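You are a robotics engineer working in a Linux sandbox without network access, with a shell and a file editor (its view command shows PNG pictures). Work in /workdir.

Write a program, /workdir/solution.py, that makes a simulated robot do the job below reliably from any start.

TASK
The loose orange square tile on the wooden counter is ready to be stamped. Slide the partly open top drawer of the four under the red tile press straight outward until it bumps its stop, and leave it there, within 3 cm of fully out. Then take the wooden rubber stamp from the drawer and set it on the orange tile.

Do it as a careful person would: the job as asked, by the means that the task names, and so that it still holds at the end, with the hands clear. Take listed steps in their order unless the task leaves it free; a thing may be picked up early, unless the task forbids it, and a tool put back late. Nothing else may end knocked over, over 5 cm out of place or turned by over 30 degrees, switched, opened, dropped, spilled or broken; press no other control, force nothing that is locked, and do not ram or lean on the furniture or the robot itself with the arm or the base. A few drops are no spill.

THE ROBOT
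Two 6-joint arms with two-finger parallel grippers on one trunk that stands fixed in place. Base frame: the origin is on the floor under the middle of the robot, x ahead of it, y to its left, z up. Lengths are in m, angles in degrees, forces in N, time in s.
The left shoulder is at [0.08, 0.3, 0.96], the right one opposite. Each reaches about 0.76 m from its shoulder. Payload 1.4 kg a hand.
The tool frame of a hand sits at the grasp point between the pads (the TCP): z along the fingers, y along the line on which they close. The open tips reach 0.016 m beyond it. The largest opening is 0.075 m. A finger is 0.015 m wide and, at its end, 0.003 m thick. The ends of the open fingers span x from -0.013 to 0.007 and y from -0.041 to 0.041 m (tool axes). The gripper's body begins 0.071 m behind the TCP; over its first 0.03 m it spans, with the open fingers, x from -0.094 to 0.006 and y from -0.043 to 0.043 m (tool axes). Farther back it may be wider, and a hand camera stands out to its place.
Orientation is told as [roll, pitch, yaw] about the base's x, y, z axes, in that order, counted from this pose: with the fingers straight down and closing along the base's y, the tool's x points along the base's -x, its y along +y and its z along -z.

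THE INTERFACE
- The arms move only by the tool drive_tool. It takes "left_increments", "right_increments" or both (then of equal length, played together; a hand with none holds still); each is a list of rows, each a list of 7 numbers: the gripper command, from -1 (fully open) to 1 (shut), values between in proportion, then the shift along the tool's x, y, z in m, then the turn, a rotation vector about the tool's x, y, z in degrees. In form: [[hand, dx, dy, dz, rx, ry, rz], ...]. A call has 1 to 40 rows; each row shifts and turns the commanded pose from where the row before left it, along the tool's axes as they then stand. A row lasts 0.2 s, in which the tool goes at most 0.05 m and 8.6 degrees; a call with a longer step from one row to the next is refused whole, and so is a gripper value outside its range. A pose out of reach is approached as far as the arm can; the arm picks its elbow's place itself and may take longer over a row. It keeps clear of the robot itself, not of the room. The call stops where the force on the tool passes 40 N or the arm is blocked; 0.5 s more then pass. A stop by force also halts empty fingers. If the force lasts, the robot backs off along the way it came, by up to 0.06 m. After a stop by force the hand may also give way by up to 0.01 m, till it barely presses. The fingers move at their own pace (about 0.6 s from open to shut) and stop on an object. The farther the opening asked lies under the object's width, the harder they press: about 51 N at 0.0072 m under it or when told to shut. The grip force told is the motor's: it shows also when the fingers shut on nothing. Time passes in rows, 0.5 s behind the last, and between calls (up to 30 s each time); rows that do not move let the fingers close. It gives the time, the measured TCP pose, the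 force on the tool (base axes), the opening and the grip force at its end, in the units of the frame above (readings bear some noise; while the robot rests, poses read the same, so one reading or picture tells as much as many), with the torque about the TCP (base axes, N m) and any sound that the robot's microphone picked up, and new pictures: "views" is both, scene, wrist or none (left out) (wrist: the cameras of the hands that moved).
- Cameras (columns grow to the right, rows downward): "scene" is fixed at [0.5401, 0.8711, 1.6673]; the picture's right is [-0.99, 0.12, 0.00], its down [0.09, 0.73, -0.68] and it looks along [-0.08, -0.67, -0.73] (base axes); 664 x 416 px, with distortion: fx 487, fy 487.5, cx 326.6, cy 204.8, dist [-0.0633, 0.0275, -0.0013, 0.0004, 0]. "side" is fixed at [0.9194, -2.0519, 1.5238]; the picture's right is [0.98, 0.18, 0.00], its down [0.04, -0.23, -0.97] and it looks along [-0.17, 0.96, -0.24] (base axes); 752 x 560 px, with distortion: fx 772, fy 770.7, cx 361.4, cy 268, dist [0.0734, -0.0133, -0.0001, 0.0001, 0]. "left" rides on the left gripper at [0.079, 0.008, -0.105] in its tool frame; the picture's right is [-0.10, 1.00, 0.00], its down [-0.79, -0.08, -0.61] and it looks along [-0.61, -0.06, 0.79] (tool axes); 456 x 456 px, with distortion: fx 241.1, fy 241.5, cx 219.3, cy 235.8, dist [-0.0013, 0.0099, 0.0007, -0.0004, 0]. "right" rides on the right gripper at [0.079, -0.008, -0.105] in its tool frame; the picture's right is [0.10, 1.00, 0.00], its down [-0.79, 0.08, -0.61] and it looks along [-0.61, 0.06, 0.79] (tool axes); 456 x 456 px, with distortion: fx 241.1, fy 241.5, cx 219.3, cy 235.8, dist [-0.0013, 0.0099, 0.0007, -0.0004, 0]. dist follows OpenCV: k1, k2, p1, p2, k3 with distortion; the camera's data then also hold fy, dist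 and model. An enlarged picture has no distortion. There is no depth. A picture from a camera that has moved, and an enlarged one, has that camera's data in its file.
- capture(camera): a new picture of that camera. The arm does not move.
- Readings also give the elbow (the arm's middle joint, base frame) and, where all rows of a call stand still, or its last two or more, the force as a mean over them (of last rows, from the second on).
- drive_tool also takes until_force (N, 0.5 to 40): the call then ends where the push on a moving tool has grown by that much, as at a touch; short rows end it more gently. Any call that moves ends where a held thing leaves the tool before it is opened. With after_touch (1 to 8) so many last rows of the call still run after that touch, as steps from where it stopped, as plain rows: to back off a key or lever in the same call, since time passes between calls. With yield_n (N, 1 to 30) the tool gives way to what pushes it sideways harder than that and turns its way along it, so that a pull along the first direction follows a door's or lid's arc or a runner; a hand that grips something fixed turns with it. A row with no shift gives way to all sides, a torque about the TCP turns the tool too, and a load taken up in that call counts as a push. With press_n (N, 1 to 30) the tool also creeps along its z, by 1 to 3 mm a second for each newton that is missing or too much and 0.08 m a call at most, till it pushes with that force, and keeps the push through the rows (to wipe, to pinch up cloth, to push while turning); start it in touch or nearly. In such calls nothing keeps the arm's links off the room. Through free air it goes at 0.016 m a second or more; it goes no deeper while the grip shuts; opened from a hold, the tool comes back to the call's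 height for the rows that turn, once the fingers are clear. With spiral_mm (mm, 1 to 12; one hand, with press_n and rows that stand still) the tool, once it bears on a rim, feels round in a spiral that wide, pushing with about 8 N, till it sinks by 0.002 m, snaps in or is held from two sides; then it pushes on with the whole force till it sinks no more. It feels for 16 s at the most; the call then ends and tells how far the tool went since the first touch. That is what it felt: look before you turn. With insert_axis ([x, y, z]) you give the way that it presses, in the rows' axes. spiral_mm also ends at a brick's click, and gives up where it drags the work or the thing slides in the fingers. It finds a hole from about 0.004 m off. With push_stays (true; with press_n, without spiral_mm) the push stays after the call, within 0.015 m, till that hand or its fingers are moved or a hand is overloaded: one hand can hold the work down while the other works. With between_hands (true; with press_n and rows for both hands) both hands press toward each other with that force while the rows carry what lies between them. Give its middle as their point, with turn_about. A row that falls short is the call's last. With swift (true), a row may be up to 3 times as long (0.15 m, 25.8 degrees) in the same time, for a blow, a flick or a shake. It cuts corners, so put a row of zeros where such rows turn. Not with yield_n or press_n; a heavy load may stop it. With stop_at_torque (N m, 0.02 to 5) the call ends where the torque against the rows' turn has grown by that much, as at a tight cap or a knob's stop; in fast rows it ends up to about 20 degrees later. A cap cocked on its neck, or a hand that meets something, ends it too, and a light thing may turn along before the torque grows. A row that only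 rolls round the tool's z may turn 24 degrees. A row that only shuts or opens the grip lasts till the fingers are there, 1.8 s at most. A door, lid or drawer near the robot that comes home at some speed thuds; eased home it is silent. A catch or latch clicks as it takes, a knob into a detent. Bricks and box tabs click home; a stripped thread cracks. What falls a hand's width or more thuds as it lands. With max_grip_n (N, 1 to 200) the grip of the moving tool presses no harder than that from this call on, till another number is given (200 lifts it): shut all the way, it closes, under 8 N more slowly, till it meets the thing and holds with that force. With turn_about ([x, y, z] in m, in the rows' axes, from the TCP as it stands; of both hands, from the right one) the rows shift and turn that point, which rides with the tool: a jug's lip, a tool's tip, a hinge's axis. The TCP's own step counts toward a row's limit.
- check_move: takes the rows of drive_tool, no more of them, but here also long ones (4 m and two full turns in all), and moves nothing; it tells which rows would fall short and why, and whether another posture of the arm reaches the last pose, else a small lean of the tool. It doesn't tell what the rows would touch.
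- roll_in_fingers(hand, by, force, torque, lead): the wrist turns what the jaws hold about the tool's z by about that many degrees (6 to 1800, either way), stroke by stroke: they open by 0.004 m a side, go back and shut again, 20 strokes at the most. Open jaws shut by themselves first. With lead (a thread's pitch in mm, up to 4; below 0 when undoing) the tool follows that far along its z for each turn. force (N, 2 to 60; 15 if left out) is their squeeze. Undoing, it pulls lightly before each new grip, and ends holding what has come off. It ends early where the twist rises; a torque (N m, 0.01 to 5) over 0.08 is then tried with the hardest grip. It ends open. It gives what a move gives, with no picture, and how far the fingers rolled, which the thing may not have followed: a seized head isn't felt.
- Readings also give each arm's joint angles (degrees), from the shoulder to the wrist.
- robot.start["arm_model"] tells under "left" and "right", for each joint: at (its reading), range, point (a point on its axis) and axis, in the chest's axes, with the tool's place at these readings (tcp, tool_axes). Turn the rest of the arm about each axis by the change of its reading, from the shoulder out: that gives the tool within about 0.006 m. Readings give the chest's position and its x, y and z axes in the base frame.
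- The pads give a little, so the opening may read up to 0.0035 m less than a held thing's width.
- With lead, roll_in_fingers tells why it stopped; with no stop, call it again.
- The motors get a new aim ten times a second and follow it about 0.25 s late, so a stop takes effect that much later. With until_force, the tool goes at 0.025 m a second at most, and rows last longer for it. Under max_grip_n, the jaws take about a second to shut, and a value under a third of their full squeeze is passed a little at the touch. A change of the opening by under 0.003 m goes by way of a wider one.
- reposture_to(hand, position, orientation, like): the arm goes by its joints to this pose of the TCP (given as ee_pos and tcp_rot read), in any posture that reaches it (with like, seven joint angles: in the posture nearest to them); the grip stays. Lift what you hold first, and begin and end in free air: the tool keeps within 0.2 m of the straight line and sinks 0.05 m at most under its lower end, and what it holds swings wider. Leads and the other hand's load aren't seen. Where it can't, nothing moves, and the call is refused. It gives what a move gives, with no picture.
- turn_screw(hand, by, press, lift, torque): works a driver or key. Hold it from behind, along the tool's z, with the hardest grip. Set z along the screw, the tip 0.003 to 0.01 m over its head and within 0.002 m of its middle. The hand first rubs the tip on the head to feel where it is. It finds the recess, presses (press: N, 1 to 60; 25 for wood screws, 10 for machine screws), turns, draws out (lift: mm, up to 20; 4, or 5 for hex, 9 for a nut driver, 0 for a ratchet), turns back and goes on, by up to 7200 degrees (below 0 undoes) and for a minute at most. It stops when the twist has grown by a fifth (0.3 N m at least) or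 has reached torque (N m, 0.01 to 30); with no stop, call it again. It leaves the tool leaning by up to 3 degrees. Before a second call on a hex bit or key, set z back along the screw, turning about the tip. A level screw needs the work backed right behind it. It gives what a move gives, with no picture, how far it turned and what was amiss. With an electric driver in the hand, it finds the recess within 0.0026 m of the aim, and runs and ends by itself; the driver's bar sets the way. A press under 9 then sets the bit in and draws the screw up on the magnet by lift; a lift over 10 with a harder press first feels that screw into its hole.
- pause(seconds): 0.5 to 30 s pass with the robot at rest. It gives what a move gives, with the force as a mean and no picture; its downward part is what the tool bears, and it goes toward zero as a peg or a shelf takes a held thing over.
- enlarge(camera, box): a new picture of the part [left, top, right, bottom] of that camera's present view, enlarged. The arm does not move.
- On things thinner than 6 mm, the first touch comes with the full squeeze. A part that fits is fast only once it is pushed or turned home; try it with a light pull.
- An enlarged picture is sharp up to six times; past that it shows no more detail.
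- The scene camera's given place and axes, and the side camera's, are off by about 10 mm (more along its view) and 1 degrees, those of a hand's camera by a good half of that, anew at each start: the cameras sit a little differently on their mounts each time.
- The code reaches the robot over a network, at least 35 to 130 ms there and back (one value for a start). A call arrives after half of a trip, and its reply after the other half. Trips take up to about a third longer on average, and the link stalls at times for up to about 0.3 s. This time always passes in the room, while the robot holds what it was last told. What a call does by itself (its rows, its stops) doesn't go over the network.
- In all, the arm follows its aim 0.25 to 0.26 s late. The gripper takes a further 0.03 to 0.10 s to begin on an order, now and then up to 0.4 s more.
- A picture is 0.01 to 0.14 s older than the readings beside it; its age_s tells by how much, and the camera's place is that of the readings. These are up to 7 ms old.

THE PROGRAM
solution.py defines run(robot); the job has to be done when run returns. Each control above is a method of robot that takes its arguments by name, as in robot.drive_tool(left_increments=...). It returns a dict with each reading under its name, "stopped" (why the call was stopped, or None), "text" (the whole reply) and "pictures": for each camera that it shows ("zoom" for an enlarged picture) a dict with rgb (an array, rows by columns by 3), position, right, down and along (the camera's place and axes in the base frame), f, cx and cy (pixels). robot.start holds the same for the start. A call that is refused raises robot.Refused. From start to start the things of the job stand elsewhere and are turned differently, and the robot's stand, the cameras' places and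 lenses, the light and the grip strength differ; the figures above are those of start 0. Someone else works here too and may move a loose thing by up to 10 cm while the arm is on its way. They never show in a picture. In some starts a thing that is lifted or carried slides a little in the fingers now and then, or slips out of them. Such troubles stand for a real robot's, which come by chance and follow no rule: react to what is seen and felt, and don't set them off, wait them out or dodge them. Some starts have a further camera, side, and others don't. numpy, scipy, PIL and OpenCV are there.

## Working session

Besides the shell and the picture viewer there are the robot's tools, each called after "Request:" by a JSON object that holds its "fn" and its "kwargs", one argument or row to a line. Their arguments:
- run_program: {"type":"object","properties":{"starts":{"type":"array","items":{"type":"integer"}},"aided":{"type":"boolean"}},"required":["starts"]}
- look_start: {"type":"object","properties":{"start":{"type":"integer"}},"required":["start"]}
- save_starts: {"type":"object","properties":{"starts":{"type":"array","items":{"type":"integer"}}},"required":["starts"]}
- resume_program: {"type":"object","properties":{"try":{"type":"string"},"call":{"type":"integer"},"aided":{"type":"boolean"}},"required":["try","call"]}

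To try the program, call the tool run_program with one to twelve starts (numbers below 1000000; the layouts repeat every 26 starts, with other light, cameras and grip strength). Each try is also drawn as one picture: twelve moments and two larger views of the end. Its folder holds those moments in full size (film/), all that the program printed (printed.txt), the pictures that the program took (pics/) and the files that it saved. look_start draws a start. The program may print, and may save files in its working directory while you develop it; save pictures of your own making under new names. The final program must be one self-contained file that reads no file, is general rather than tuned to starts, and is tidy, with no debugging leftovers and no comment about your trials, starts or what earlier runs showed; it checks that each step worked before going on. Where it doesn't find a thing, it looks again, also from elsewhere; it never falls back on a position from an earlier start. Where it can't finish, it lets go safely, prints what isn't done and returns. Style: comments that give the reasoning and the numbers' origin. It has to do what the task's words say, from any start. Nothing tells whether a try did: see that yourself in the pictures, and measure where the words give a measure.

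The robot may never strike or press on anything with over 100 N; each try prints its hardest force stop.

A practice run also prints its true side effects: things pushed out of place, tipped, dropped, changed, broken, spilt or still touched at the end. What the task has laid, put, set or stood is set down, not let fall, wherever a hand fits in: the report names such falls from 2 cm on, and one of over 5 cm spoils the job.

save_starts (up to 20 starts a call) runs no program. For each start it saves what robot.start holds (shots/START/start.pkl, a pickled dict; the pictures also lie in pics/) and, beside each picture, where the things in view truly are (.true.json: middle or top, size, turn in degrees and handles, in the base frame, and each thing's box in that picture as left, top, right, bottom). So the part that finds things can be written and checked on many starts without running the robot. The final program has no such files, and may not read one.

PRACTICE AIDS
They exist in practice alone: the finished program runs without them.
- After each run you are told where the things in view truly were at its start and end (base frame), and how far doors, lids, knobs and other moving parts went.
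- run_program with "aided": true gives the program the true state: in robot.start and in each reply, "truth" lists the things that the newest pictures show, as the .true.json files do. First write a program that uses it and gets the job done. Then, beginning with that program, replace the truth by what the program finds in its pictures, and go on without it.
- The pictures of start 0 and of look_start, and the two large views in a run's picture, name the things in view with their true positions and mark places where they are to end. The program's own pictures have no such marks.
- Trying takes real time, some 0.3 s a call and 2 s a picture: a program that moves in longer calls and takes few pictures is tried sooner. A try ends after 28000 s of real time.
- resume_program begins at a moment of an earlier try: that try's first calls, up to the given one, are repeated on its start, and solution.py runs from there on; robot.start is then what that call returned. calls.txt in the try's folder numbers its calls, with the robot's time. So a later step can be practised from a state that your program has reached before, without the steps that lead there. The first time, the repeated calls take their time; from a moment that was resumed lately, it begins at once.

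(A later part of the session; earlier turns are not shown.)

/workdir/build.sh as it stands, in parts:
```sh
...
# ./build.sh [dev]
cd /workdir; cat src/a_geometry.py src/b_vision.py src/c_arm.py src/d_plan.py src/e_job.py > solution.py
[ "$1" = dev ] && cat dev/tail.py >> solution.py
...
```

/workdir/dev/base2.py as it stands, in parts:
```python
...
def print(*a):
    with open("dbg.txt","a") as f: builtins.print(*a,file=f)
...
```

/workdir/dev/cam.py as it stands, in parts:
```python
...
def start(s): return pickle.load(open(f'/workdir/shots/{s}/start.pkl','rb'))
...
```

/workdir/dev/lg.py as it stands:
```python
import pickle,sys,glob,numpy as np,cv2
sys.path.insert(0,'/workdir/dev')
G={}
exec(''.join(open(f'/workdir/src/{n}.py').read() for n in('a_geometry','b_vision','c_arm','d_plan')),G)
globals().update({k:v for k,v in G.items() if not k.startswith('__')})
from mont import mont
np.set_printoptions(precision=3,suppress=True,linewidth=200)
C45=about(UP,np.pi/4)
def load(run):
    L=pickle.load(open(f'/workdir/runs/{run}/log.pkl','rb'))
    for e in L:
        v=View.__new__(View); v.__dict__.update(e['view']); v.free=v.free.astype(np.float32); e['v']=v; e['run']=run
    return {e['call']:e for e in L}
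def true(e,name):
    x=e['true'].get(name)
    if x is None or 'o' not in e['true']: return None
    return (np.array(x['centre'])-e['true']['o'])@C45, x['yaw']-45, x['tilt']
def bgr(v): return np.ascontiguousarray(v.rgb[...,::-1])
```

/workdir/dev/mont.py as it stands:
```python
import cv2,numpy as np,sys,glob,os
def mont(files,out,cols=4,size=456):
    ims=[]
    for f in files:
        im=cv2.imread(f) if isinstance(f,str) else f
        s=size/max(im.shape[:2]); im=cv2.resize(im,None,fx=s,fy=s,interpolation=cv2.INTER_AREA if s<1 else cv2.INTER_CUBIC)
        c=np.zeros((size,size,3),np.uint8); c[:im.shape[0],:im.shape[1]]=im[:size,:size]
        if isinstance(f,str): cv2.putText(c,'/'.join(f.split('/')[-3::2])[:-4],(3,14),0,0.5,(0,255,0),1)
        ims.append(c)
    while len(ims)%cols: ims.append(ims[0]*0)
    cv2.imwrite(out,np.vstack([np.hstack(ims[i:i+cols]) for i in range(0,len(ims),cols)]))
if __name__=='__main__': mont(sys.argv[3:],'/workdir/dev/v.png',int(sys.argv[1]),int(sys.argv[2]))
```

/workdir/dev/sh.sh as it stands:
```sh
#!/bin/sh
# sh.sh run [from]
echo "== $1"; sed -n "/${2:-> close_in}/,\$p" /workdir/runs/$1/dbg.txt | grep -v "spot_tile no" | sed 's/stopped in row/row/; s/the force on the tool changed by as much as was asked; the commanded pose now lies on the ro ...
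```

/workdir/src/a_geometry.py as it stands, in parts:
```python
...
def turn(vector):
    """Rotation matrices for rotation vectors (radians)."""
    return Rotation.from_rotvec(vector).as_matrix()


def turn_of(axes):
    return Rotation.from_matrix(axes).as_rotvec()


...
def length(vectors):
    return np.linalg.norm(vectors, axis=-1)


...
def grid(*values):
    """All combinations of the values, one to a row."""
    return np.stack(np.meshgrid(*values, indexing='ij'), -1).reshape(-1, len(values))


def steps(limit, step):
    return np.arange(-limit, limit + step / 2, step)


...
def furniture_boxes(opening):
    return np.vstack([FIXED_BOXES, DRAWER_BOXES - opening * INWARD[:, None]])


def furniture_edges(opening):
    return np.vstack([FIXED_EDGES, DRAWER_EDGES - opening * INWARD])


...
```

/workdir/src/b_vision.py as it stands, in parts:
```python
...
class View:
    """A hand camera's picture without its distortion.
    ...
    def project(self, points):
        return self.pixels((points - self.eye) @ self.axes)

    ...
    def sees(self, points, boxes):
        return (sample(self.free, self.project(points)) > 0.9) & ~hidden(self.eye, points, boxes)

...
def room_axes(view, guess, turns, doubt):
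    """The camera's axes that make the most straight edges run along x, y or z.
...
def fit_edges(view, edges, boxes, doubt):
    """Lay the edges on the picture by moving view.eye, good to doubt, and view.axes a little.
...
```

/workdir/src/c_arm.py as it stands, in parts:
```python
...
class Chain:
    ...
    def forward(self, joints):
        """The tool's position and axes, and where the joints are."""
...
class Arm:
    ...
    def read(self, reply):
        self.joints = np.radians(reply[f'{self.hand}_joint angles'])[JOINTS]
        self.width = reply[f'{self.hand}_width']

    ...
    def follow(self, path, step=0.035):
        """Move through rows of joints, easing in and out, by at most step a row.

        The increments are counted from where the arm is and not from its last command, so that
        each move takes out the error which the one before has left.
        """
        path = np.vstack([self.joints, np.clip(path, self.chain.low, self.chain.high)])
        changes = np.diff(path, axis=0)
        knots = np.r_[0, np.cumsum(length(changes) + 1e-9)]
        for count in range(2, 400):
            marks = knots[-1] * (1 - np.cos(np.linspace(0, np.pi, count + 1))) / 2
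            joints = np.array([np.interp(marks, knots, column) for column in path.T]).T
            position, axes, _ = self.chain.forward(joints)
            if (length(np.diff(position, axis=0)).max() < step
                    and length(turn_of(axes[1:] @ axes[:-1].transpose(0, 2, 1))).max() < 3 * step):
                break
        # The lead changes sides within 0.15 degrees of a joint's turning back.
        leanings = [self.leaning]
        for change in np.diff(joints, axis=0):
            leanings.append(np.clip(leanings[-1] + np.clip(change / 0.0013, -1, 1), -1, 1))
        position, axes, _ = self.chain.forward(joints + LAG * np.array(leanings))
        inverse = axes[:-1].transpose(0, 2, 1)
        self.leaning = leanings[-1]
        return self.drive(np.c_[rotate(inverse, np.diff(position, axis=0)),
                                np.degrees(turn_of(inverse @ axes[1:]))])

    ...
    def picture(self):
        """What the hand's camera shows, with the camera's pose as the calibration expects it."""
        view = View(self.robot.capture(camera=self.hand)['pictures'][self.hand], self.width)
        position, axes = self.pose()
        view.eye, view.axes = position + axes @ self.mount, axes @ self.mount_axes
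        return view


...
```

```bash
cd /workdir/dev && cat > x1.py <<'E'
from lg import *
L=load('012_start31')
ims=[]
for c in (40,48,50,53,55,59):
    e=L[c]; v=e['v']
    for k in (0,1):
        if k:
            v.axes=room_axes(v,v.axes,turn(grid(*[steps(0.04, 0.01)] * 3)),0.015)
            f=fit_edges(v,furniture_edges(e['opening']),furniture_boxes(e['opening']),0.006)
            print(c,'fit',f,'eye',v.eye,'exp',v.exp[0],np.degrees(turn_of(v.axes@v.exp[1].T)), 'pose',e['pose'][0])
        im=bgr(v).copy()
        for ed in furniture_edges(e['opening']):
            p=np.linspace(*ed,60); p=p[v.sees(p,furniture_boxes(e['opening']))]
            for q in v.project(p): cv2.circle(im,tuple(q.round().astype(int)),1,(0,255,0),-1)
        if c in (48,50) or k==0: ims.append(im)
mont(ims,'v.png',4,456)
E
python x1.py
```

```text
40 fit 0.5550789 eye [0.055 0.282 1.025] exp [0.059 0.294 1.029] [0.078 0.03  0.904] pose [0.154 0.21  1.005]
48 fit 0.6508579 eye [-0.029  0.349  1.145] exp [-0.029  0.348  1.135] [-1.838 -1.737  0.474] pose [0.064 0.274 1.093]
50 fit 0.6069877 eye [-0.038  0.353  1.106] exp [-0.031  0.349  1.115] [1.94  2.362 0.584] pose [0.062 0.274 1.076]
53 fit 0.5783826 eye [0.023 0.38  0.959] exp [0.024 0.379 0.958] [-0.119 -0.188  0.178] pose [0.093 0.279 0.99 ]
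55 fit 0.5493705 eye [0.154 0.406 0.965] exp [0.154 0.404 0.964] [ 0.922 -0.4   -0.219] pose [0.147 0.284 0.998]
59 fit 0.5500577 eye [0.174 0.389 0.963] exp [0.177 0.388 0.963] [ 0.02   0.023 -0.047] pose [0.159 0.269 0.998]
```

View /workdir/dev/v.png

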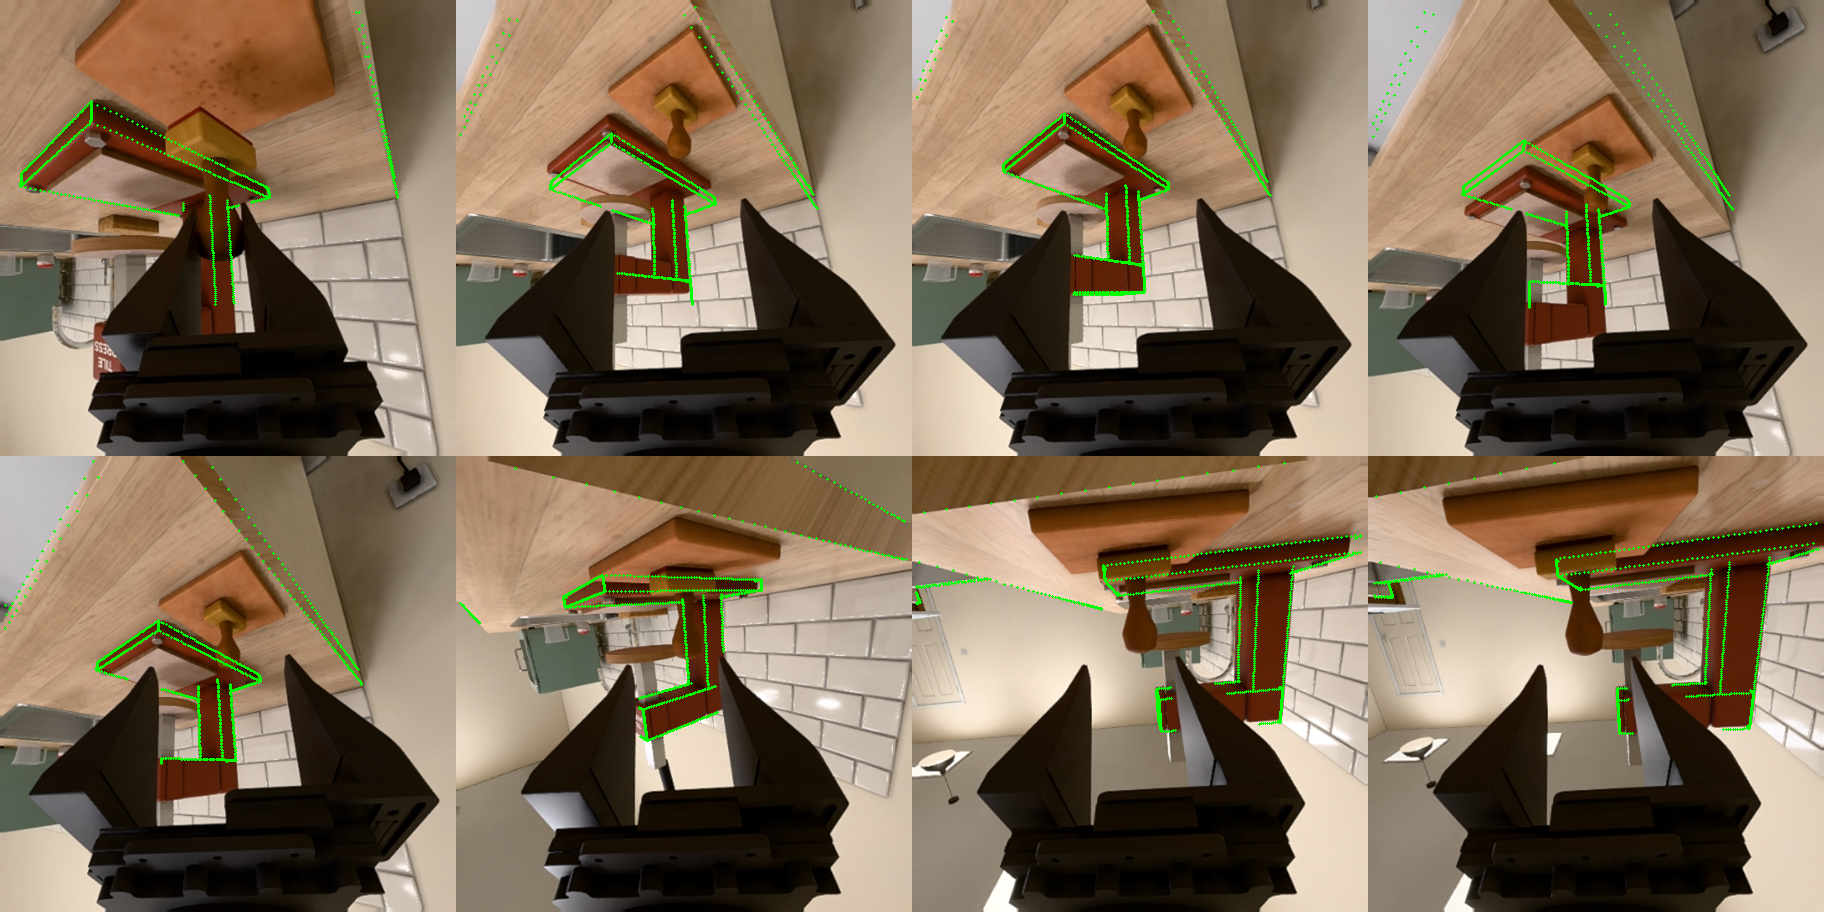

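```bash
cd /workdir/dev && cat ../runs/012_start31/pics/061_left.json | tr -d ' \n'; echo; cat > x2.py <<'E'
from lg import *
import json
L=load('012_start31')
fs=sorted(glob.glob('/workdir/runs/012_start31/pics/*_left.json'))
cs=[c for c in L if L[c]['hand']=='left']
print(cs,len(fs))
fs=fs[2:]
prev=None
for c,f in zip(cs,fs):
    j=json.load(open(f)); e=L[c]; v=e['v']
    R=np.c_[j['right'],j['down'],j['along']]
    v.axes=room_axes(v,v.axes,turn(grid(*[steps(0.04, 0.01)] * 3)),0.015)
    ft=fit_edges(v,furniture_edges(e['opening']),furniture_boxes(e['opening']),0.006)
    dip=lambda A:np.degrees(np.arcsin(-A[2,2]))
    print(c,f[-13:],j.get('age_s'),'dip json %.1f exp %.1f fit %.1f'%(dip(R),dip(v.exp[1]),dip(v.axes)),'z json %.3f exp %.3f fit %.3f'%(j['position'][2],v.exp[0][2],v.eye[2]))
E
python x2.py
```

```text
{"position":[0.4122,0.3661,1.1369],"right":[-0.0842,0.9945,0.0632],"down":[0.3594,-0.0289,0.9328],"along":[0.9294,0.1013,-0.3549],"f":241.1,"cx":219.3,"cy":235.8,"fy":241.5,"dist":[-0.0013,0.0099,0.0007,-0.0004,0],"model":"radial","age_s":0.021}
[9, 26, 29, 32, 37, 40, 48, 50, 53, 55, 57, 59, 61, 66, 69, 77] 18
9 011_left.json 0.02 dip json 14.5 exp 14.5 fit 11.0 z json 1.133 exp 1.133 fit 1.130
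26 033_left.json 0.045 dip json 31.2 exp 27.8 fit 28.1 z json 1.014 exp 1.010 fit 1.013
29 037_left.json 0.033 dip json 10.6 exp 7.7 fit 8.3 z json 0.870 exp 0.874 fit 0.875
32 041_left.json 0.019 dip json 9.5 exp 7.2 fit 6.8 z json 0.852 exp 0.857 fit 0.856
37 047_left.json 0.033 dip json 10.7 exp 8.1 fit 8.1 z json 0.855 exp 0.859 fit 0.858
40 051_left.json 0.043 dip json 10.6 exp 7.8 fit 7.9 z json 1.026 exp 1.029 fit 1.025
48 061_left.json 0.021 dip json 20.8 exp 17.8 fit 15.3 z json 1.137 exp 1.135 fit 1.145
50 063_left.json 0.03 dip json 19.5 exp 16.3 fit 19.3 z json 1.116 exp 1.115 fit 1.106
53 067_left.json 0.035 dip json -13.6 exp -16.2 fit -16.4 z json 0.952 exp 0.958 fit 0.959
55 069_left.json 0.041 dip json -15.9 exp -17.8 fit -16.8 z json 0.959 exp 0.964 fit 0.965
57 072_left.json 0.039 dip json -16.4 exp -17.3 fit -17.4 z json 0.944 exp 0.950 fit 0.950
59 074_left.json 0.034 dip json -17.2 exp -17.9 fit -17.9 z json 0.957 exp 0.963 fit 0.963
61 076_left.json 0.038 dip json -16.7 exp -17.4 fit -17.4 z json 0.944 exp 0.949 fit 0.949
66 082_left.json 0.022 dip json -16.3 exp -17.0 fit -17.1 z json 0.948 exp 0.953 fit 0.953
69 086_left.json 0.029 dip json -16.9 exp -17.9 fit -17.9 z json 0.965 exp 0.971 fit 0.971
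77 096_left.json 0.023 dip json 18.9 exp 16.1 fit 16.0 z json 1.140 exp 1.138 fit 1.141
```

```bash
cd /workdir && cat > solution.py <<'E'
import numpy as np, cv2
def run(robot):
    print(robot.start.get('left_joint angles'), robot.start.get('time_s'))
    for i in range(8):
        r=robot.capture(camera='left')
        p=r['pictures']['left']
        print(i,r.get('time_s'),r.get('left_joint angles'),p['along'],p['position'],p.get('age_s'))
        cv2.imwrite(f'osc{i}.png',p['rgb'][...,::-1])
        if i>=4:
            r=robot.pause(seconds=0.5); print(r['left_joint angles'])
E
```

```text
(no output)
```

Request:
{"fn": "resume_program", "kwargs": {
  "try": "012_start31",
  "call": 47
}}

```text
start 31: the program ran to its end; ended at 95 s after 12 calls; force stops 0; side effects: none; picture: runs/013_start31/film.png
truly, at the start (base frame, m): top counter drawer middle [0.784, 0.242, 0.779], slid to 0.1 (shut 0.0, open 0.475); terracotta tile middle [0.64, 0.404, 0.915], turned 130.0 degrees; round-end wooden modelling tool middle [0.661, 0.316, 0.762], turned 45.0 degrees; pointed wooden modelling tool middle [0.704, 0.274, 0.762], turned 47.0 degrees; slant-end wooden modelling tool middle [0.746, 0.231, 0.762], turned 49.0 degrees; press ram middle [0.785, 0.318, 1.048], slid to -0.0 (shut 0.0, open 0.05); pencil middle [0.795, 0.182, 0.763], turned 48.0 degrees
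truly, at the end (base frame, m): top counter drawer middle [0.519, -0.023, 0.779], slid to 0.475 (shut 0.0, open 0.475); rubber stamp middle [0.638, 0.404, 0.956], turned 45.0 degrees; terracotta tile middle [0.64, 0.404, 0.915], turned 130.0 degrees; press ram middle [0.785, 0.318, 1.048], slid to -0.0 (shut 0.0, open 0.05); press lever middle [0.88, 0.307, 1.218], turned to -0.0 degrees (shut 0.0, open 100.0); pencil middle [0.53, -0.083, 0.763], turned 48.0 degrees
truly, parts that move: top counter drawer slides from 0 (shut) to 475 (open) mm: 100 at the start, 100 to 475 on the way, 475 at the end; press ram slides from 0 (shut) to 50 (open) mm: -0 at the start, -0 to -0 on the way, -0 at the end; second counter drawer slides from 0 (shut) to 475 (open) mm: 0 at the start, 0 to 0 on the way, 0 at the end; press lever turns from 0 (shut) to 100 (open) degrees: -0 at the start, -0 to -0 on the way, -0 at the end
[-9.2, 42.0, 0.0, 22.3, 84.0, 90.8, 0.0] 89.6
0 None None [ 0.9293  0.101  -0.3553] [0.4122 0.366  1.1367] 0.045
1 None None [ 0.9304  0.1014 -0.3525] [0.4123 0.366  1.1373] 0.045
2 None None [ 0.9309  0.1016 -0.3511] [0.4124 0.3661 1.1374] 0.035
3 None None [ 0.9295  0.1017 -0.3546] [0.4124 0.3663 1.1367] 0.025
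4 None None [ 0.9293  0.1014 -0.3551] [0.4124 0.3661 1.1366] 0.049
[-9.2, 42.0, 0.0, 22.6, 83.9, 90.8, 0.0]
5 None None [ 0.9287  0.1011 -0.3566] [0.4123 0.3662 1.1361] 0.031
[-9.2, 42.0, 0.0, 22.6, 83.9, 90.8, 0.0]
6 None None [ 0.9287  0.1011 -0.3568] [0.4123 0.3662 1.136 ] 0.024
[-9.2, 42.0, 0.0, 22.6, 83.9, 90.8, 0.0]
7 None None [ 0.9286  0.101  -0.357 ] [0.4123 0.3662 1.136 ] 0.03
[-9.2, 42.0, 0.0, 22.7, 83.9, 90.8, 0.0]
```

```bash
cd /workdir/dev && cat > x3.py <<'E'
from lg import *
L=load('012_start31'); e=L[48]; v=e['v']
import json
j=json.load(open('/workdir/runs/012_start31/pics/061_left.json'))
for i in range(8):
    j['rgb']=cv2.imread(f'/workdir/runs/013_start31/osc{i}.png')[...,::-1].copy()
    w=View(j,v.width); w.free=v.free; w.eye,w.axes=v.exp
    w.axes=room_axes(w,w.axes,turn(grid(*[steps(0.08, 0.01)] * 3)),0.03)
    ft=fit_edges(w,furniture_edges(e['opening']),furniture_boxes(e['opening']),0.006)
    print(i,round(float(ft),2),w.eye,np.degrees(np.arcsin(-w.axes[2,2])))
E
python x3.py; cat ../runs/013_start31/calls.txt | tail -14
```

```text
0 0.65 [-0.03   0.348  1.146] 15.049345236780221
1 0.65 [-0.03   0.349  1.143] 15.390107014872244
2 0.65 [-0.03   0.349  1.142] 15.768203059610046
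3 0.64 [-0.03   0.349  1.14 ] 16.80193838404177
4 0.63 [-0.031  0.35   1.14 ] 17.340503052838773
5 0.63 [-0.031  0.35   1.137] 17.925813376675936
6 0.63 [-0.031  0.35   1.137] 17.900160413458135
7 0.63 [-0.031  0.35   1.137] 17.923195259080554
46 87.8 s drive_tool
47 89.6 s drive_tool
48 89.7 s capture
49 89.8 s capture
50 89.8 s capture
51 89.9 s capture
52 90.0 s capture
53 91.1 s pause
54 91.2 s capture
55 92.3 s pause
56 92.4 s capture
57 93.5 s pause
58 93.6 s capture
59 94.7 s pause
```

```bash
cd /workdir && python - <<'E'
p='src/c_arm.py'; s=open(p).read()
s=s.replace("""            position, axes, _ = self.chain.forward(joints)
            if (length(np.diff(position, axis=0)).max() < step
                    and length(turn_of(axes[1:] @ axes[:-1].transpose(0, 2, 1))).max() < 3 * step):
                break
""","""            position, axes, _ = self.chain.forward(joints)
            swings = length(turn_of(axes[1:] @ axes[:-1].transpose(0, 2, 1)))
            # Turns count on a lever of a third of a metre for the tool, a quarter for a joint.
            if max(length(np.diff(position, axis=0)).max(), swings.max() / 3,
                   np.abs(np.diff(joints, axis=0)).max() / 4) < step:
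                break
""")
s=s.replace("""        view = View(self.robot.capture(camera=self.hand)['pictures'][self.hand], self.width)
""","""        # After a move the hand sways by up to 3 degrees for a second, which no reading shows.
        self.read(self.robot.pause(seconds=0.5))
        view = View(self.robot.capture(camera=self.hand)['pictures'][self.hand], self.width)
""")
open(p,'w').write(s)
E
./build.sh dev && cat build.sh
```

```text
#!/bin/sh
# ./build.sh [dev]
cd /workdir; cat src/a_geometry.py src/b_vision.py src/c_arm.py src/d_plan.py src/e_job.py > solution.py
[ "$1" = dev ] && cat dev/tail.py >> solution.py
python -m py_compile solution.py
```

Request:
{"fn": "run_program", "kwargs": {
  "starts": [111,114,116,117,118,120,121,122,123,124,125,126]
}}

```text
start 111: the program ran to its end; ended at 116 s after 64 calls; force stops 0; side effects: none; picture: runs/014_start111/film.png
truly, at the start (base frame, m): top counter drawer middle [0.784, 0.242, 0.779], slid to 0.1 (shut 0.0, open 0.475); rubber stamp middle [0.777, 0.433, 0.795], turned -105.0 degrees; terracotta tile middle [0.633, 0.391, 0.915], turned 111.0 degrees; round-end wooden modelling tool middle [0.624, 0.354, 0.762], turned 45.0 degrees; pointed wooden modelling tool middle [0.666, 0.311, 0.762], turned 47.0 degrees; slant-end wooden modelling tool middle [0.709, 0.269, 0.762], turned 49.0 degrees; press ram middle [0.785, 0.318, 1.048], slid to -0.0 (shut 0.0, open 0.05); pencil middle [0.795, 0.182, 0.763], turned 48.0 degrees
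truly, at the end (base frame, m): top counter drawer middle [0.519, -0.023, 0.779], slid to 0.4749 (shut 0.0, open 0.475); rubber stamp middle [0.63, 0.392, 0.956], turned -146.0 degrees; terracotta tile middle [0.633, 0.391, 0.915], turned 111.0 degrees; press ram middle [0.785, 0.318, 1.048], slid to -0.0 (shut 0.0, open 0.05); press lever middle [0.88, 0.307, 1.218], turned to -0.0 degrees (shut 0.0, open 100.0); pencil middle [0.53, -0.083, 0.763], turned 48.0 degrees
truly, parts that move: top counter drawer slides from 0 (shut) to 475 (open) mm: 100 at the start, 100 to 475 on the way, 474.9 at the end; press ram slides from 0 (shut) to 50 (open) mm: -0 at the start, -0 to -0 on the way, -0 at the end; second counter drawer slides from 0 (shut) to 475 (open) mm: 0 at the start, 0 to 0 on the way, 0 at the end; press lever turns from 0 (shut) to 100 (open) degrees: -0 at the start, -0 to -0 on the way, -0 at the end
The drawer is out at its stop and the stamp stands on the tile.

start 114: the program ran to its end; ended at 113 s after 68 calls; force stops 0; side effects: none; picture: runs/014_start114/film.png
truly, at the start (base frame, m): top counter drawer middle [0.819, 0.136, 0.779], slid to 0.1 (shut 0.0, open 0.475); terracotta tile middle [0.633, 0.267, 0.915], turned -29.0 degrees; round-end wooden modelling tool middle [0.712, 0.194, 0.762], turned 45.0 degrees; pointed wooden modelling tool middle [0.754, 0.152, 0.762], turned 47.0 degrees
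truly, at the end (base frame, m): top counter drawer middle [0.554, -0.129, 0.779], slid to 0.475 (shut 0.0, open 0.475); rubber stamp middle [0.639, 0.269, 0.956], turned -64.0 degrees; terracotta tile middle [0.633, 0.267, 0.915], turned -29.0 degrees; press ram middle [0.82, 0.212, 1.048], slid to -0.0 (shut 0.0, open 0.05); press lever middle [0.916, 0.2, 1.218], turned to -0.0 degrees (shut 0.0, open 100.0); pencil middle [0.565, -0.189, 0.763], turned 48.0 degrees; pointed wooden modelling tool middle [0.489, -0.113, 0.762], turned 47.0 degrees; slant-end wooden modelling tool middle [0.532, -0.156, 0.762], turned 49.0 degrees; round-end wooden modelling tool middle [0.447, -0.071, 0.762], turned 45.0 degrees
truly, parts that move: top counter drawer slides from 0 (shut) to 475 (open) mm: 100 at the start, 99.9 to 475 on the way, 475 at the end; press ram slides from 0 (shut) to 50 (open) mm: -0 at the start, -0 to -0 on the way, -0 at the end; second counter drawer slides from 0 (shut) to 475 (open) mm: 0 at the start, 0 to 0 on the way, 0 at the end; press lever turns from 0 (shut) to 100 (open) degrees: -0 at the start, -0 to -0 on the way, -0 at the end
The drawer is out at its stop and the stamp stands on the tile.

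start 116: the program ran to its end; ended at 118 s after 65 calls; force stops 0; side effects: none; picture: runs/014_start116/film.png
truly, at the start (base frame, m): top counter drawer middle [0.854, 0.171, 0.779], slid to 0.1 (shut 0.0, open 0.475); terracotta tile middle [0.669, 0.225, 0.915], turned 106.0 degrees; pointed wooden modelling tool middle [0.734, 0.192, 0.762], turned 47.0 degrees; slant-end wooden modelling tool middle [0.776, 0.15, 0.762], turned 49.0 degrees
truly, at the end (base frame, m): top counter drawer middle [0.589, -0.094, 0.779], slid to 0.4747 (shut 0.0, open 0.475); rubber stamp middle [0.671, 0.224, 0.956], turned -119.0 degrees; terracotta tile middle [0.67, 0.225, 0.915], turned 106.0 degrees; press ram middle [0.856, 0.247, 1.048], slid to -0.0 (shut 0.0, open 0.05); round-end wooden modelling tool middle [0.427, -0.03, 0.762], turned 45.0 degrees; slant-end wooden modelling tool middle [0.511, -0.115, 0.762], turned 49.0 degrees; pointed wooden modelling tool middle [0.469, -0.073, 0.762], turned 47.0 degrees; press lever middle [0.951, 0.236, 1.218], turned to -0.0 degrees (shut 0.0, open 100.0); pencil middle [0.601, -0.153, 0.763], turned 48.0 degrees
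truly, parts that move: top counter drawer slides from 0 (shut) to 475 (open) mm: 100 at the start, 100 to 475 on the way, 474.7 at the end; press ram slides from 0 (shut) to 50 (open) mm: -0 at the start, -0 to -0 on the way, -0 at the end; second counter drawer slides from 0 (shut) to 475 (open) mm: 0 at the start, 0 to 0 on the way, 0 at the end; press lever turns from 0 (shut) to 100 (open) degrees: -0 at the start, -0 to -0 on the way, -0 at the end
The drawer is out at its stop and the stamp stands on the tile.

start 117: the program ran to its end; ended at 129 s after 72 calls; force stops 0; side effects: none; picture: runs/014_start117/film.png
truly, at the start (base frame, m): top counter drawer middle [0.819, 0.207, 0.779], slid to 0.1 (shut 0.0, open 0.475); terracotta tile middle [0.605, 0.293, 0.915], turned 157.0 degrees; round-end wooden modelling tool middle [0.658, 0.319, 0.762], turned 45.0 degrees; pointed wooden modelling tool middle [0.701, 0.276, 0.762], turned 47.0 degrees; slant-end wooden modelling tool middle [0.743, 0.234, 0.762], turned 49.0 degrees; small ring mould middle [0.759, 0.331, 0.632], turned 45.0 degrees
truly, at the end (base frame, m): top counter drawer middle [0.554, -0.058, 0.779], slid to 0.475 (shut 0.0, open 0.475); rubber stamp middle [0.631, 0.296, 0.956], turned -9.0 degrees; terracotta tile middle [0.605, 0.293, 0.915], turned 157.0 degrees; press ram middle [0.82, 0.283, 1.048], slid to -0.0 (shut 0.0, open 0.05); round-end wooden modelling tool middle [0.393, 0.054, 0.762], turned 45.0 degrees; press lever middle [0.916, 0.271, 1.218], turned to -0.0 degrees (shut 0.0, open 100.0); pencil middle [0.565, -0.118, 0.763], turned 48.0 degrees; pointed wooden modelling tool middle [0.436, 0.011, 0.762], turned 47.0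 degrees
truly, parts that move: top counter drawer slides from 0 (shut) to 475 (open) mm: 100 at the start, 100 to 475 on the way, 475 at the end; press ram slides from 0 (shut) to 50 (open) mm: -0 at the start, -0 to -0 on the way, -0 at the end; second counter drawer slides from 0 (shut) to 475 (open) mm: 0 at the start, 0 to 0 on the way, 0 at the end; third counter drawer slides from 0 (shut) to 475 (open) mm: 0 at the start, 0 to 0 on the way, 0 at the end; press lever turns from 0 (shut) to 100 (open) degrees: -0 at the start, -0 to -0 on the way, -0 at the end
The drawer is out at its stop and the stamp stands on the tile.

start 118: the program ran to its end; ended at 122 s after 69 calls; force stops 0; side effects: none; picture: runs/014_start118/film.png
truly, at the start (base frame, m): top counter drawer middle [0.819, 0.277, 0.779], slid to 0.1 (shut 0.0, open 0.475); terracotta tile middle [0.637, 0.416, 0.915], turned 171.0 degrees; round-end wooden modelling tool middle [0.705, 0.343, 0.762], turned 45.0 degrees; pointed wooden modelling tool middle [0.747, 0.301, 0.762], turned 47.0 degrees; slant-end wooden modelling tool middle [0.79, 0.258, 0.762], turned 49.0 degrees
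truly, at the end (base frame, m): top counter drawer middle [0.554, 0.012, 0.779], slid to 0.475 (shut 0.0, open 0.475); rubber stamp middle [0.639, 0.418, 0.956], turned -61.0 degrees; terracotta tile middle [0.637, 0.417, 0.915], turned 171.0 degrees; press ram middle [0.82, 0.354, 1.048], slid to -0.0 (shut 0.0, open 0.05); press lever middle [0.916, 0.342, 1.218], turned to -0.0 degrees (shut 0.0, open 100.0)
truly, parts that move: top counter drawer slides from 0 (shut) to 475 (open) mm: 100 at the start, 100 to 475 on the way, 475 at the end; press ram slides from 0 (shut) to 50 (open) mm: -0 at the start, -0 to -0 on the way, -0 at the end; second counter drawer slides from 0 (shut) to 475 (open) mm: 0 at the start, 0 to 0 on the way, 0 at the end; third counter drawer slides from 0 (shut) to 475 (open) mm: 0 at the start, 0 to 0 on the way, 0 at the end; press lever turns from 0 (shut) to 100 (open) degrees: -0 at the start, -0 to -0 on the way, -0 at the end
The drawer is out at its stop and the stamp stands on the tile.

start 120: the program ran to its end; ended at 126 s after 70 calls; force stops 0; side effects: none; picture: runs/014_start120/film.png
truly, at the start (base frame, m): top counter drawer middle [0.784, 0.242, 0.779], slid to 0.1 (shut 0.0, open 0.475); terracotta tile middle [0.625, 0.395, 0.915], turned 126.0 degrees; round-end wooden modelling tool middle [0.684, 0.293, 0.762], turned 45.0 degrees; pointed wooden modelling tool middle [0.727, 0.25, 0.762], turned 47.0 degrees; slant-end wooden modelling tool middle [0.769, 0.208, 0.762], turned 49.0 degrees; press ram middle [0.785, 0.318, 1.048], slid to -0.0 (shut 0.0, open 0.05); pencil middle [0.795, 0.182, 0.763], turned 48.0 degrees
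truly, at the end (base frame, m): top counter drawer middle [0.519, -0.023, 0.779], slid to 0.4748 (shut 0.0, open 0.475); rubber stamp middle [0.628, 0.393, 0.956], turned -172.0 degrees; terracotta tile middle [0.625, 0.395, 0.915], turned 126.0 degrees; press ram middle [0.785, 0.318, 1.048], slid to -0.0 (shut 0.0, open 0.05); press lever middle [0.88, 0.307, 1.218], turned to -0.0 degrees (shut 0.0, open 100.0); pencil middle [0.53, -0.083, 0.763], turned 48.0 degrees; slant-end wooden modelling tool middle [0.504, -0.057, 0.762], turned 49.0 degrees
truly, parts that move: top counter drawer slides from 0 (shut) to 475 (open) mm: 100 at the start, 100 to 475 on the way, 474.8 at the end; press ram slides from 0 (shut) to 50 (open) mm: -0 at the start, -0 to -0 on the way, -0 at the end; second counter drawer slides from 0 (shut) to 475 (open) mm: 0 at the start, 0 to 0 on the way, 0 at the end; press lever turns from 0 (shut) to 100 (open) degrees: -0 at the start, -0 to -0 on the way, -0 at the end
The drawer is out at its stop and the stamp stands on the tile.

start 121: the program ran to its end; ended at 122 s after 67 calls; force stops 0; side effects: none; picture: runs/014_start121/film.png
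truly, at the start (base frame, m): top counter drawer middle [0.819, 0.277, 0.779], slid to 0.1 (shut 0.0, open 0.475); terracotta tile middle [0.605, 0.368, 0.915], turned 36.0 degrees; round-end wooden modelling tool middle [0.704, 0.388, 0.762], turned 45.0 degrees; pointed wooden modelling tool middle [0.746, 0.346, 0.762], turned 47.0 degrees; slant-end wooden modelling tool middle [0.788, 0.303, 0.762], turned 49.0 degrees
truly, at the end (base frame, m): top counter drawer middle [0.554, 0.012, 0.779], slid to 0.475 (shut 0.0, open 0.475); rubber stamp middle [0.608, 0.372, 0.956], turned -132.0 degrees; terracotta tile middle [0.606, 0.368, 0.915], turned 36.0 degrees; press ram middle [0.82, 0.354, 1.048], slid to -0.0 (shut 0.0, open 0.05); round-end wooden modelling tool middle [0.438, 0.123, 0.762], turned 45.0 degrees; pointed wooden modelling tool middle [0.481, 0.081, 0.762], turned 47.0 degrees; press lever middle [0.916, 0.342, 1.218], turned to -0.0 degrees (shut 0.0, open 100.0); slant-end wooden modelling tool middle [0.523, 0.038, 0.762], turned 49.0 degrees
truly, parts that move: top counter drawer slides from 0 (shut) to 475 (open) mm: 100 at the start, 100 to 475 on the way, 475 at the end; press ram slides from 0 (shut) to 50 (open) mm: -0 at the start, -0 to -0 on the way, -0 at the end; second counter drawer slides from 0 (shut) to 475 (open) mm: 0 at the start, 0 to 0 on the way, 0 at the end; press lever turns from 0 (shut) to 100 (open) degrees: -0 at the start, -0 to -0 on the way, -0 at the end; third counter drawer slides from 0 (shut) to 475 (open) mm: 0 at the start, 0 to 0 on the way, 0 at the end
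The drawer is out at its stop and the stamp stands on the tile.

start 122: the program ran to its end; ended at 114 s after 69 calls; force stops 0; side effects: none; picture: runs/014_start122/film.png
truly, at the start (base frame, m): top counter drawer middle [0.819, 0.277, 0.779], slid to 0.1 (shut 0.0, open 0.475); terracotta tile middle [0.62, 0.366, 0.915], turned -170.0 degrees; round-end wooden modelling tool middle [0.653, 0.338, 0.762], turned 45.0 degrees; slant-end wooden modelling tool middle [0.738, 0.253, 0.762], turned 49.0 degrees
truly, at the end (base frame, m): top counter drawer middle [0.554, 0.012, 0.779], slid to 0.475 (shut 0.0, open 0.475); rubber stamp middle [0.625, 0.367, 0.956], turned 118.0 degrees; terracotta tile middle [0.621, 0.366, 0.915], turned -170.0 degrees; press ram middle [0.82, 0.354, 1.048], slid to -0.0 (shut 0.0, open 0.05); press lever middle [0.916, 0.342, 1.218], turned to -0.0 degrees (shut 0.0, open 100.0); round-end wooden modelling tool middle [0.388, 0.073, 0.762], turned 45.0 degrees
truly, parts that move: top counter drawer slides from 0 (shut) to 475 (open) mm: 100 at the start, 100 to 475 on the way, 475 at the end; press ram slides from 0 (shut) to 50 (open) mm: -0 at the start, -0 to -0 on the way, -0 at the end; second counter drawer slides from 0 (shut) to 475 (open) mm: 0 at the start, 0 to 0 on the way, 0 at the end; press lever turns from 0 (shut) to 100 (open) degrees: -0 at the start, -0 to -0 on the way, -0 at the end
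The drawer is out at its stop and the stamp stands on the tile.

start 123: the program ran to its end; ended at 110 s after 65 calls; force stops 0; side effects: none; picture: runs/014_start123/film.png
truly, at the start (base frame, m): top counter drawer middle [0.784, 0.171, 0.779], slid to 0.1 (shut 0.0, open 0.475); terracotta tile middle [0.606, 0.33, 0.915], turned 134.0 degrees; round-end wooden modelling tool middle [0.607, 0.221, 0.762], turned 45.0 degrees; pointed wooden modelling tool middle [0.649, 0.178, 0.762], turned 47.0 degrees; slant-end wooden modelling tool middle [0.692, 0.136, 0.762], turned 49.0 degrees; press ram middle [0.785, 0.247, 1.048], slid to -0.0 (shut 0.0, open 0.05)
truly, at the end (base frame, m): top counter drawer middle [0.518, -0.094, 0.779], slid to 0.475 (shut 0.0, open 0.475); rubber stamp middle [0.603, 0.329, 0.956], turned 90.0 degrees; terracotta tile middle [0.606, 0.33, 0.915], turned 134.0 degrees; press ram middle [0.785, 0.247, 1.048], slid to -0.0 (shut 0.0, open 0.05); slant-end wooden modelling tool middle [0.426, -0.129, 0.762], turned 49.0 degrees; pencil middle [0.53, -0.153, 0.763], turned 48.0 degrees; pointed wooden modelling tool middle [0.384, -0.087, 0.762], turned 47.0 degrees; press lever middle [0.88, 0.236, 1.218], turned to -0.0 degrees (shut 0.0, open 100.0); round-end wooden modelling tool middle [0.342, -0.045, 0.762], turned 45.0 degrees; ruler middle [0.636, -0.175, 0.761], turned 45.0 degrees
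truly, parts that move: top counter drawer slides from 0 (shut) to 475 (open) mm: 100 at the start, 100 to 475 on the way, 475 at the end; press ram slides from 0 (shut) to 50 (open) mm: -0 at the start, -0 to -0 on the way, -0 at the end; second counter drawer slides from 0 (shut) to 475 (open) mm: 0 at the start, 0 to 0 on the way, 0 at the end; third counter drawer slides from 0 (shut) to 475 (open) mm: 0 at the start, 0 to 0 on the way, 0 at the end; press lever turns from 0 (shut) to 100 (open) degrees: -0 at the start, -0 to -0 on the way, -0 at the end
The drawer is out at its stop and the stamp stands on the tile.

start 124: the program ran to its end; ended at 131 s after 67 calls; force stops 0; side effects: none; picture: runs/014_start124/film.png
truly, at the start (base frame, m): top counter drawer middle [0.784, 0.242, 0.779], slid to 0.1 (shut 0.0, open 0.475); terracotta tile middle [0.614, 0.298, 0.915], turned 42.0 degrees; round-end wooden modelling tool middle [0.61, 0.367, 0.762], turned 45.0 degrees; pointed wooden modelling tool middle [0.653, 0.325, 0.762], turned 47.0 degrees; slant-end wooden modelling tool middle [0.695, 0.282, 0.762], turned 49.0 degrees; press ram middle [0.785, 0.318, 1.048], slid to -0.0 (shut 0.0, open 0.05); pencil middle [0.795, 0.182, 0.763], turned 48.0 degrees
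truly, at the end (base frame, m): top counter drawer middle [0.519, -0.023, 0.779], slid to 0.4749 (shut 0.0, open 0.475); rubber stamp middle [0.615, 0.305, 0.956], turned -86.0 degrees; terracotta tile middle [0.614, 0.298, 0.915], turned 42.0 degrees; press ram middle [0.785, 0.318, 1.048], slid to -0.0 (shut 0.0, open 0.05); press lever middle [0.88, 0.307, 1.218], turned to -0.0 degrees (shut 0.0, open 100.0); pencil middle [0.53, -0.083, 0.763], turned 48.0 degrees; round-end wooden modelling tool middle [0.345, 0.102, 0.762], turned 45.0 degrees
truly, parts that move: top counter drawer slides from 0 (shut) to 475 (open) mm: 100 at the start, 99.9 to 475 on the way, 474.9 at the end; press ram slides from 0 (shut) to 50 (open) mm: -0 at the start, -0 to -0 on the way, -0 at the end; second counter drawer slides from 0 (shut) to 475 (open) mm: 0 at the start, 0 to 0 on the way, 0 at the end; third counter drawer slides from 0 (shut) to 475 (open) mm: 0 at the start, 0 to 0 on the way, 0 at the end; press lever turns from 0 (shut) to 100 (open) degrees: -0 at the start, -0 to -0 on the way, -0 at the end
Not done: the stamp is not on the tile, because the stamp is out of reach.

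start 125: the program ran to its end; ended at 129 s after 74 calls; force stops 0; side effects: none; picture: runs/014_start125/film.png
truly, at the start (base frame, m): top counter drawer middle [0.854, 0.242, 0.779], slid to 0.1 (shut 0.0, open 0.475); terracotta tile middle [0.681, 0.394, 0.915], turned -60.0 degrees; round-end wooden modelling tool middle [0.682, 0.366, 0.762], turned 45.0 degrees; pointed wooden modelling tool middle [0.724, 0.324, 0.762], turned 47.0 degrees; slant-end wooden modelling tool middle [0.767, 0.281, 0.762], turned 49.0 degrees
truly, at the end (base frame, m): top counter drawer middle [0.589, -0.023, 0.779], slid to 0.475 (shut 0.0, open 0.475); rubber stamp middle [0.684, 0.394, 0.956], turned 128.0 degrees; terracotta tile middle [0.682, 0.394, 0.915], turned -60.0 degrees; press ram middle [0.856, 0.318, 1.048], slid to -0.0 (shut 0.0, open 0.05); round-end wooden modelling tool middle [0.416, 0.101, 0.762], turned 45.0 degrees; press lever middle [0.951, 0.307, 1.218], turned to -0.0 degrees (shut 0.0, open 100.0); pointed wooden modelling tool middle [0.459, 0.059, 0.762], turned 47.0 degrees
truly, parts that move: top counter drawer slides from 0 (shut) to 475 (open) mm: 100 at the start, 100 to 475 on the way, 475 at the end; press ram slides from 0 (shut) to 50 (open) mm: -0 at the start, -0 to -0 on the way, -0 at the end; second counter drawer slides from 0 (shut) to 475 (open) mm: 0 at the start, 0 to 0 on the way, 0 at the end; press lever turns from 0 (shut) to 100 (open) degrees: -0 at the start, -0 to -0 on the way, -0 at the end
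The drawer is out at its stop and the stamp stands on the tile.

start 126: the program ran to its end; ended at 120 s after 66 calls; force stops 0; side effects: none; picture: runs/014_start126/film.png
truly, at the start (base frame, m): top counter drawer middle [0.819, 0.207, 0.779], slid to 0.1 (shut 0.0, open 0.475); terracotta tile middle [0.69, 0.194, 0.915], turned -45.0 degrees; round-end wooden modelling tool middle [0.752, 0.366, 0.762], turned 45.0 degrees; pointed wooden modelling tool middle [0.795, 0.324, 0.762], turned 47.0 degrees; small ring mould middle [0.759, 0.331, 0.632], turned 45.0 degrees
truly, at the end (base frame, m): top counter drawer middle [0.554, -0.058, 0.779], slid to 0.475 (shut 0.0, open 0.475); rubber stamp middle [0.691, 0.194, 0.956], turned -114.0 degrees; terracotta tile middle [0.69, 0.194, 0.915], turned -45.0 degrees; press ram middle [0.82, 0.283, 1.048], slid to -0.0 (shut 0.0, open 0.05); round-end wooden modelling tool middle [0.487, 0.101, 0.762], turned 45.0 degrees; pointed wooden modelling tool middle [0.53, 0.059, 0.762], turned 47.0 degrees; slant-end wooden modelling tool middle [0.572, 0.016, 0.762], turned 49.0 degrees; press lever middle [0.916, 0.271, 1.218], turned to -0.0 degrees (shut 0.0, open 100.0); pencil middle [0.565, -0.118, 0.763], turned 48.0 degrees
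truly, parts that move: top counter drawer slides from 0 (shut) to 475 (open) mm: 100 at the start, 100 to 475 on the way, 475 at the end; press ram slides from 0 (shut) to 50 (open) mm: -0 at the start, -0 to -0 on the way, -0 at the end; second counter drawer slides from 0 (shut) to 475 (open) mm: 0 at the start, 0 to 0 on the way, 0 at the end; third counter drawer slides from 0 (shut) to 475 (open) mm: 0 at the start, 0 to 0 on the way, 0 at the end; press lever turns from 0 (shut) to 100 (open) degrees: -0 at the start, -0 to -0 on the way, -0 at the end
The drawer is out at its stop and the stamp stands on the tile.
```

```bash
cd /workdir && dev/sh.sh 014_start117 && dev/sh.sh 014_start124; grep -c -E "REJECTED|FAILED|SOUND" runs/014_*/dbg.txt
```

```text
== 014_start117
 66.4 > close_in
 68.8 plan_grip az -0 dip 45 roll 180 slant 0 gap 0.034 q [ 29. 79. 33. 52. 134. -112.] 
 80.7 look l #42 fit 0.56 d [ 0 -11 9] mm 0.7 deg op 
 80.7 spot_stamp True ov 0.86 mid [-0.026 0.067 0.794] tilt 0 yaw 103 
 84.9 settle l err [ 0.1 0.4 -1.8] mm 0.0 deg 
 85.9 note REJECTED 
 85.9 look l #47 fit 0.55 d [0 0 0] mm 0.0 deg op 
 85.9 spot_stamp True ov 0.81 mid [-0.024 0.067 0.794] tilt 0 yaw 102 
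 90.9 settle l err [ 0.9 -0.6 1.7] mm 0.4 deg 
 92.6 open_to l 0.0223 at [-0.023 0.068 0.82 ] az -0 dip 45 roll 180 slant 0 
 96.6 look l #56 fit 0.55 d [ 6 -2 -8] mm 0.3 deg op 
 96.6 haul tile False w 0.0223 ov 0.87 mid [-0.045 0.077 0.81 ] tilt 26 yaw 109 
 96.6 > carry
105.8 look l #60 fit 0.63 d [-4 10 -2] mm 0.5 deg op 
105.8 spot_tile [0.058 0.211 0.921] 
105.8 haul tile True w 0.0223 ov 0.88 mid [0.05 0.216 0.983] tilt 1 yaw 139 
105.8 > lower
109.1 settle l err [-0.3 -0. -0.1] mm 0.2 deg 
112.8 touch_down -> [0.058 0.211 0.973] F [-2.9, 2.4, 1.7] | time_s: 112.8 left_ee_pos: [0.6029, 0.2946, 0.9743] left_tcp_rot: [40.4, 53.3, -74.6] lef
114.0 > put_back
114.0 > leave_stamp
118.3 > seek_stamp
126.4 look l #70 fit 0.61 d [1 2 1] mm 0.7 deg op 
126.4 spot_tile [0.055 0.209 0.921] 
126.4 spot_stamp True ov 0.81 mid [0.076 0.194 0.956] tilt 0 yaw 120 
128.5 look r #72 fit 0.62 d [ 1 -1 1] mm 0.2 deg op 0.474 
== 014_start124
 68.0 > close_in
 70.6 plan_grip az 18 dip 40 roll 180 slant 0 gap 0.023 q [ 24. 62. 68. 44. 139. -95.] 
 80.9 look l #41 fit 0.63 d [ 2 -3 3] mm 0.7 deg op 
 80.9 spot_stamp True ov 0.92 mid [-0.002 0.144 0.794] tilt 0 yaw 50 
 84.5 settle l err [ 0.3 -1. 1.8] mm 0.3 deg 
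 85.6 look l #45 fit 0.64 d [-2 -1 -2] mm 0.6 deg op 
 85.6 spot_stamp True ov 0.93 mid [-0. 0.145 0.794] tilt 0 yaw 49 
 87.8 settle l err [-0.6 0. -0.1] mm 0.5 deg 
 89.2 open_to l 0.0255 at [-0.002 0.145 0.82 ] az 18 dip 39 roll -180 slant -0 
 93.4 look l #51 fit 0.56 d [ 5 -4 9] mm 0.6 deg op 
 93.4 haul tile False w 0.0255 ov 0.95 mid [-0.019 0.134 0.826] tilt 2 yaw 49 (1.1s)
 93.4 > carry
102.9 look l #55 fit 0.67 d [-7 1 -5] mm 0.6 deg op 
102.9 spot_tile [0.066 0.16 0.921] 
102.9 haul tile True w 0.0255 ov 0.92 mid [0.056 0.16 0.983] tilt 1 yaw 49 
102.9 > lower
105.4 settle l err [-0.5 -1.2 -2.7] mm 0.5 deg 
109.2 touch_down -> [0.068 0.158 0.984] F [1.2, -0.4, 2.8] | time_s: 109.2 left_ee_pos: [0.6124, 0.3033, 0.9815] left_tcp_rot: [2.7, 53.7, -114.7] lef
110.5 > put_back
110.5 > leave_stamp
115.2 > seek_stamp
124.3 look l #64 fit 0.61 d [ 1 4 -1] mm 0.5 deg op 
124.3 spot_tile [0.066 0.158 0.921] 
124.3 spot_stamp True ov 0.82 mid [0.085 0.148 0.935] tilt 90 yaw 47 
124.3 > close_in
126.8 plan_grip None 
126.8 plan_grip None 
126.8 > put_back
126.8 > leave_stamp
runs/014_start111/dbg.txt:0
runs/014_start114/dbg.txt:0
runs/014_start116/dbg.txt:0
runs/014_start117/dbg.txt:1
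runs/014_start118/dbg.txt:0
runs/014_start120/dbg.txt:0
runs/014_start121/dbg.txt:0
runs/014_start122/dbg.txt:0
runs/014_start123/dbg.txt:0
runs/014_start124/dbg.txt:0
runs/014_start125/dbg.txt:0
runs/014_start126/dbg.txt:0
```

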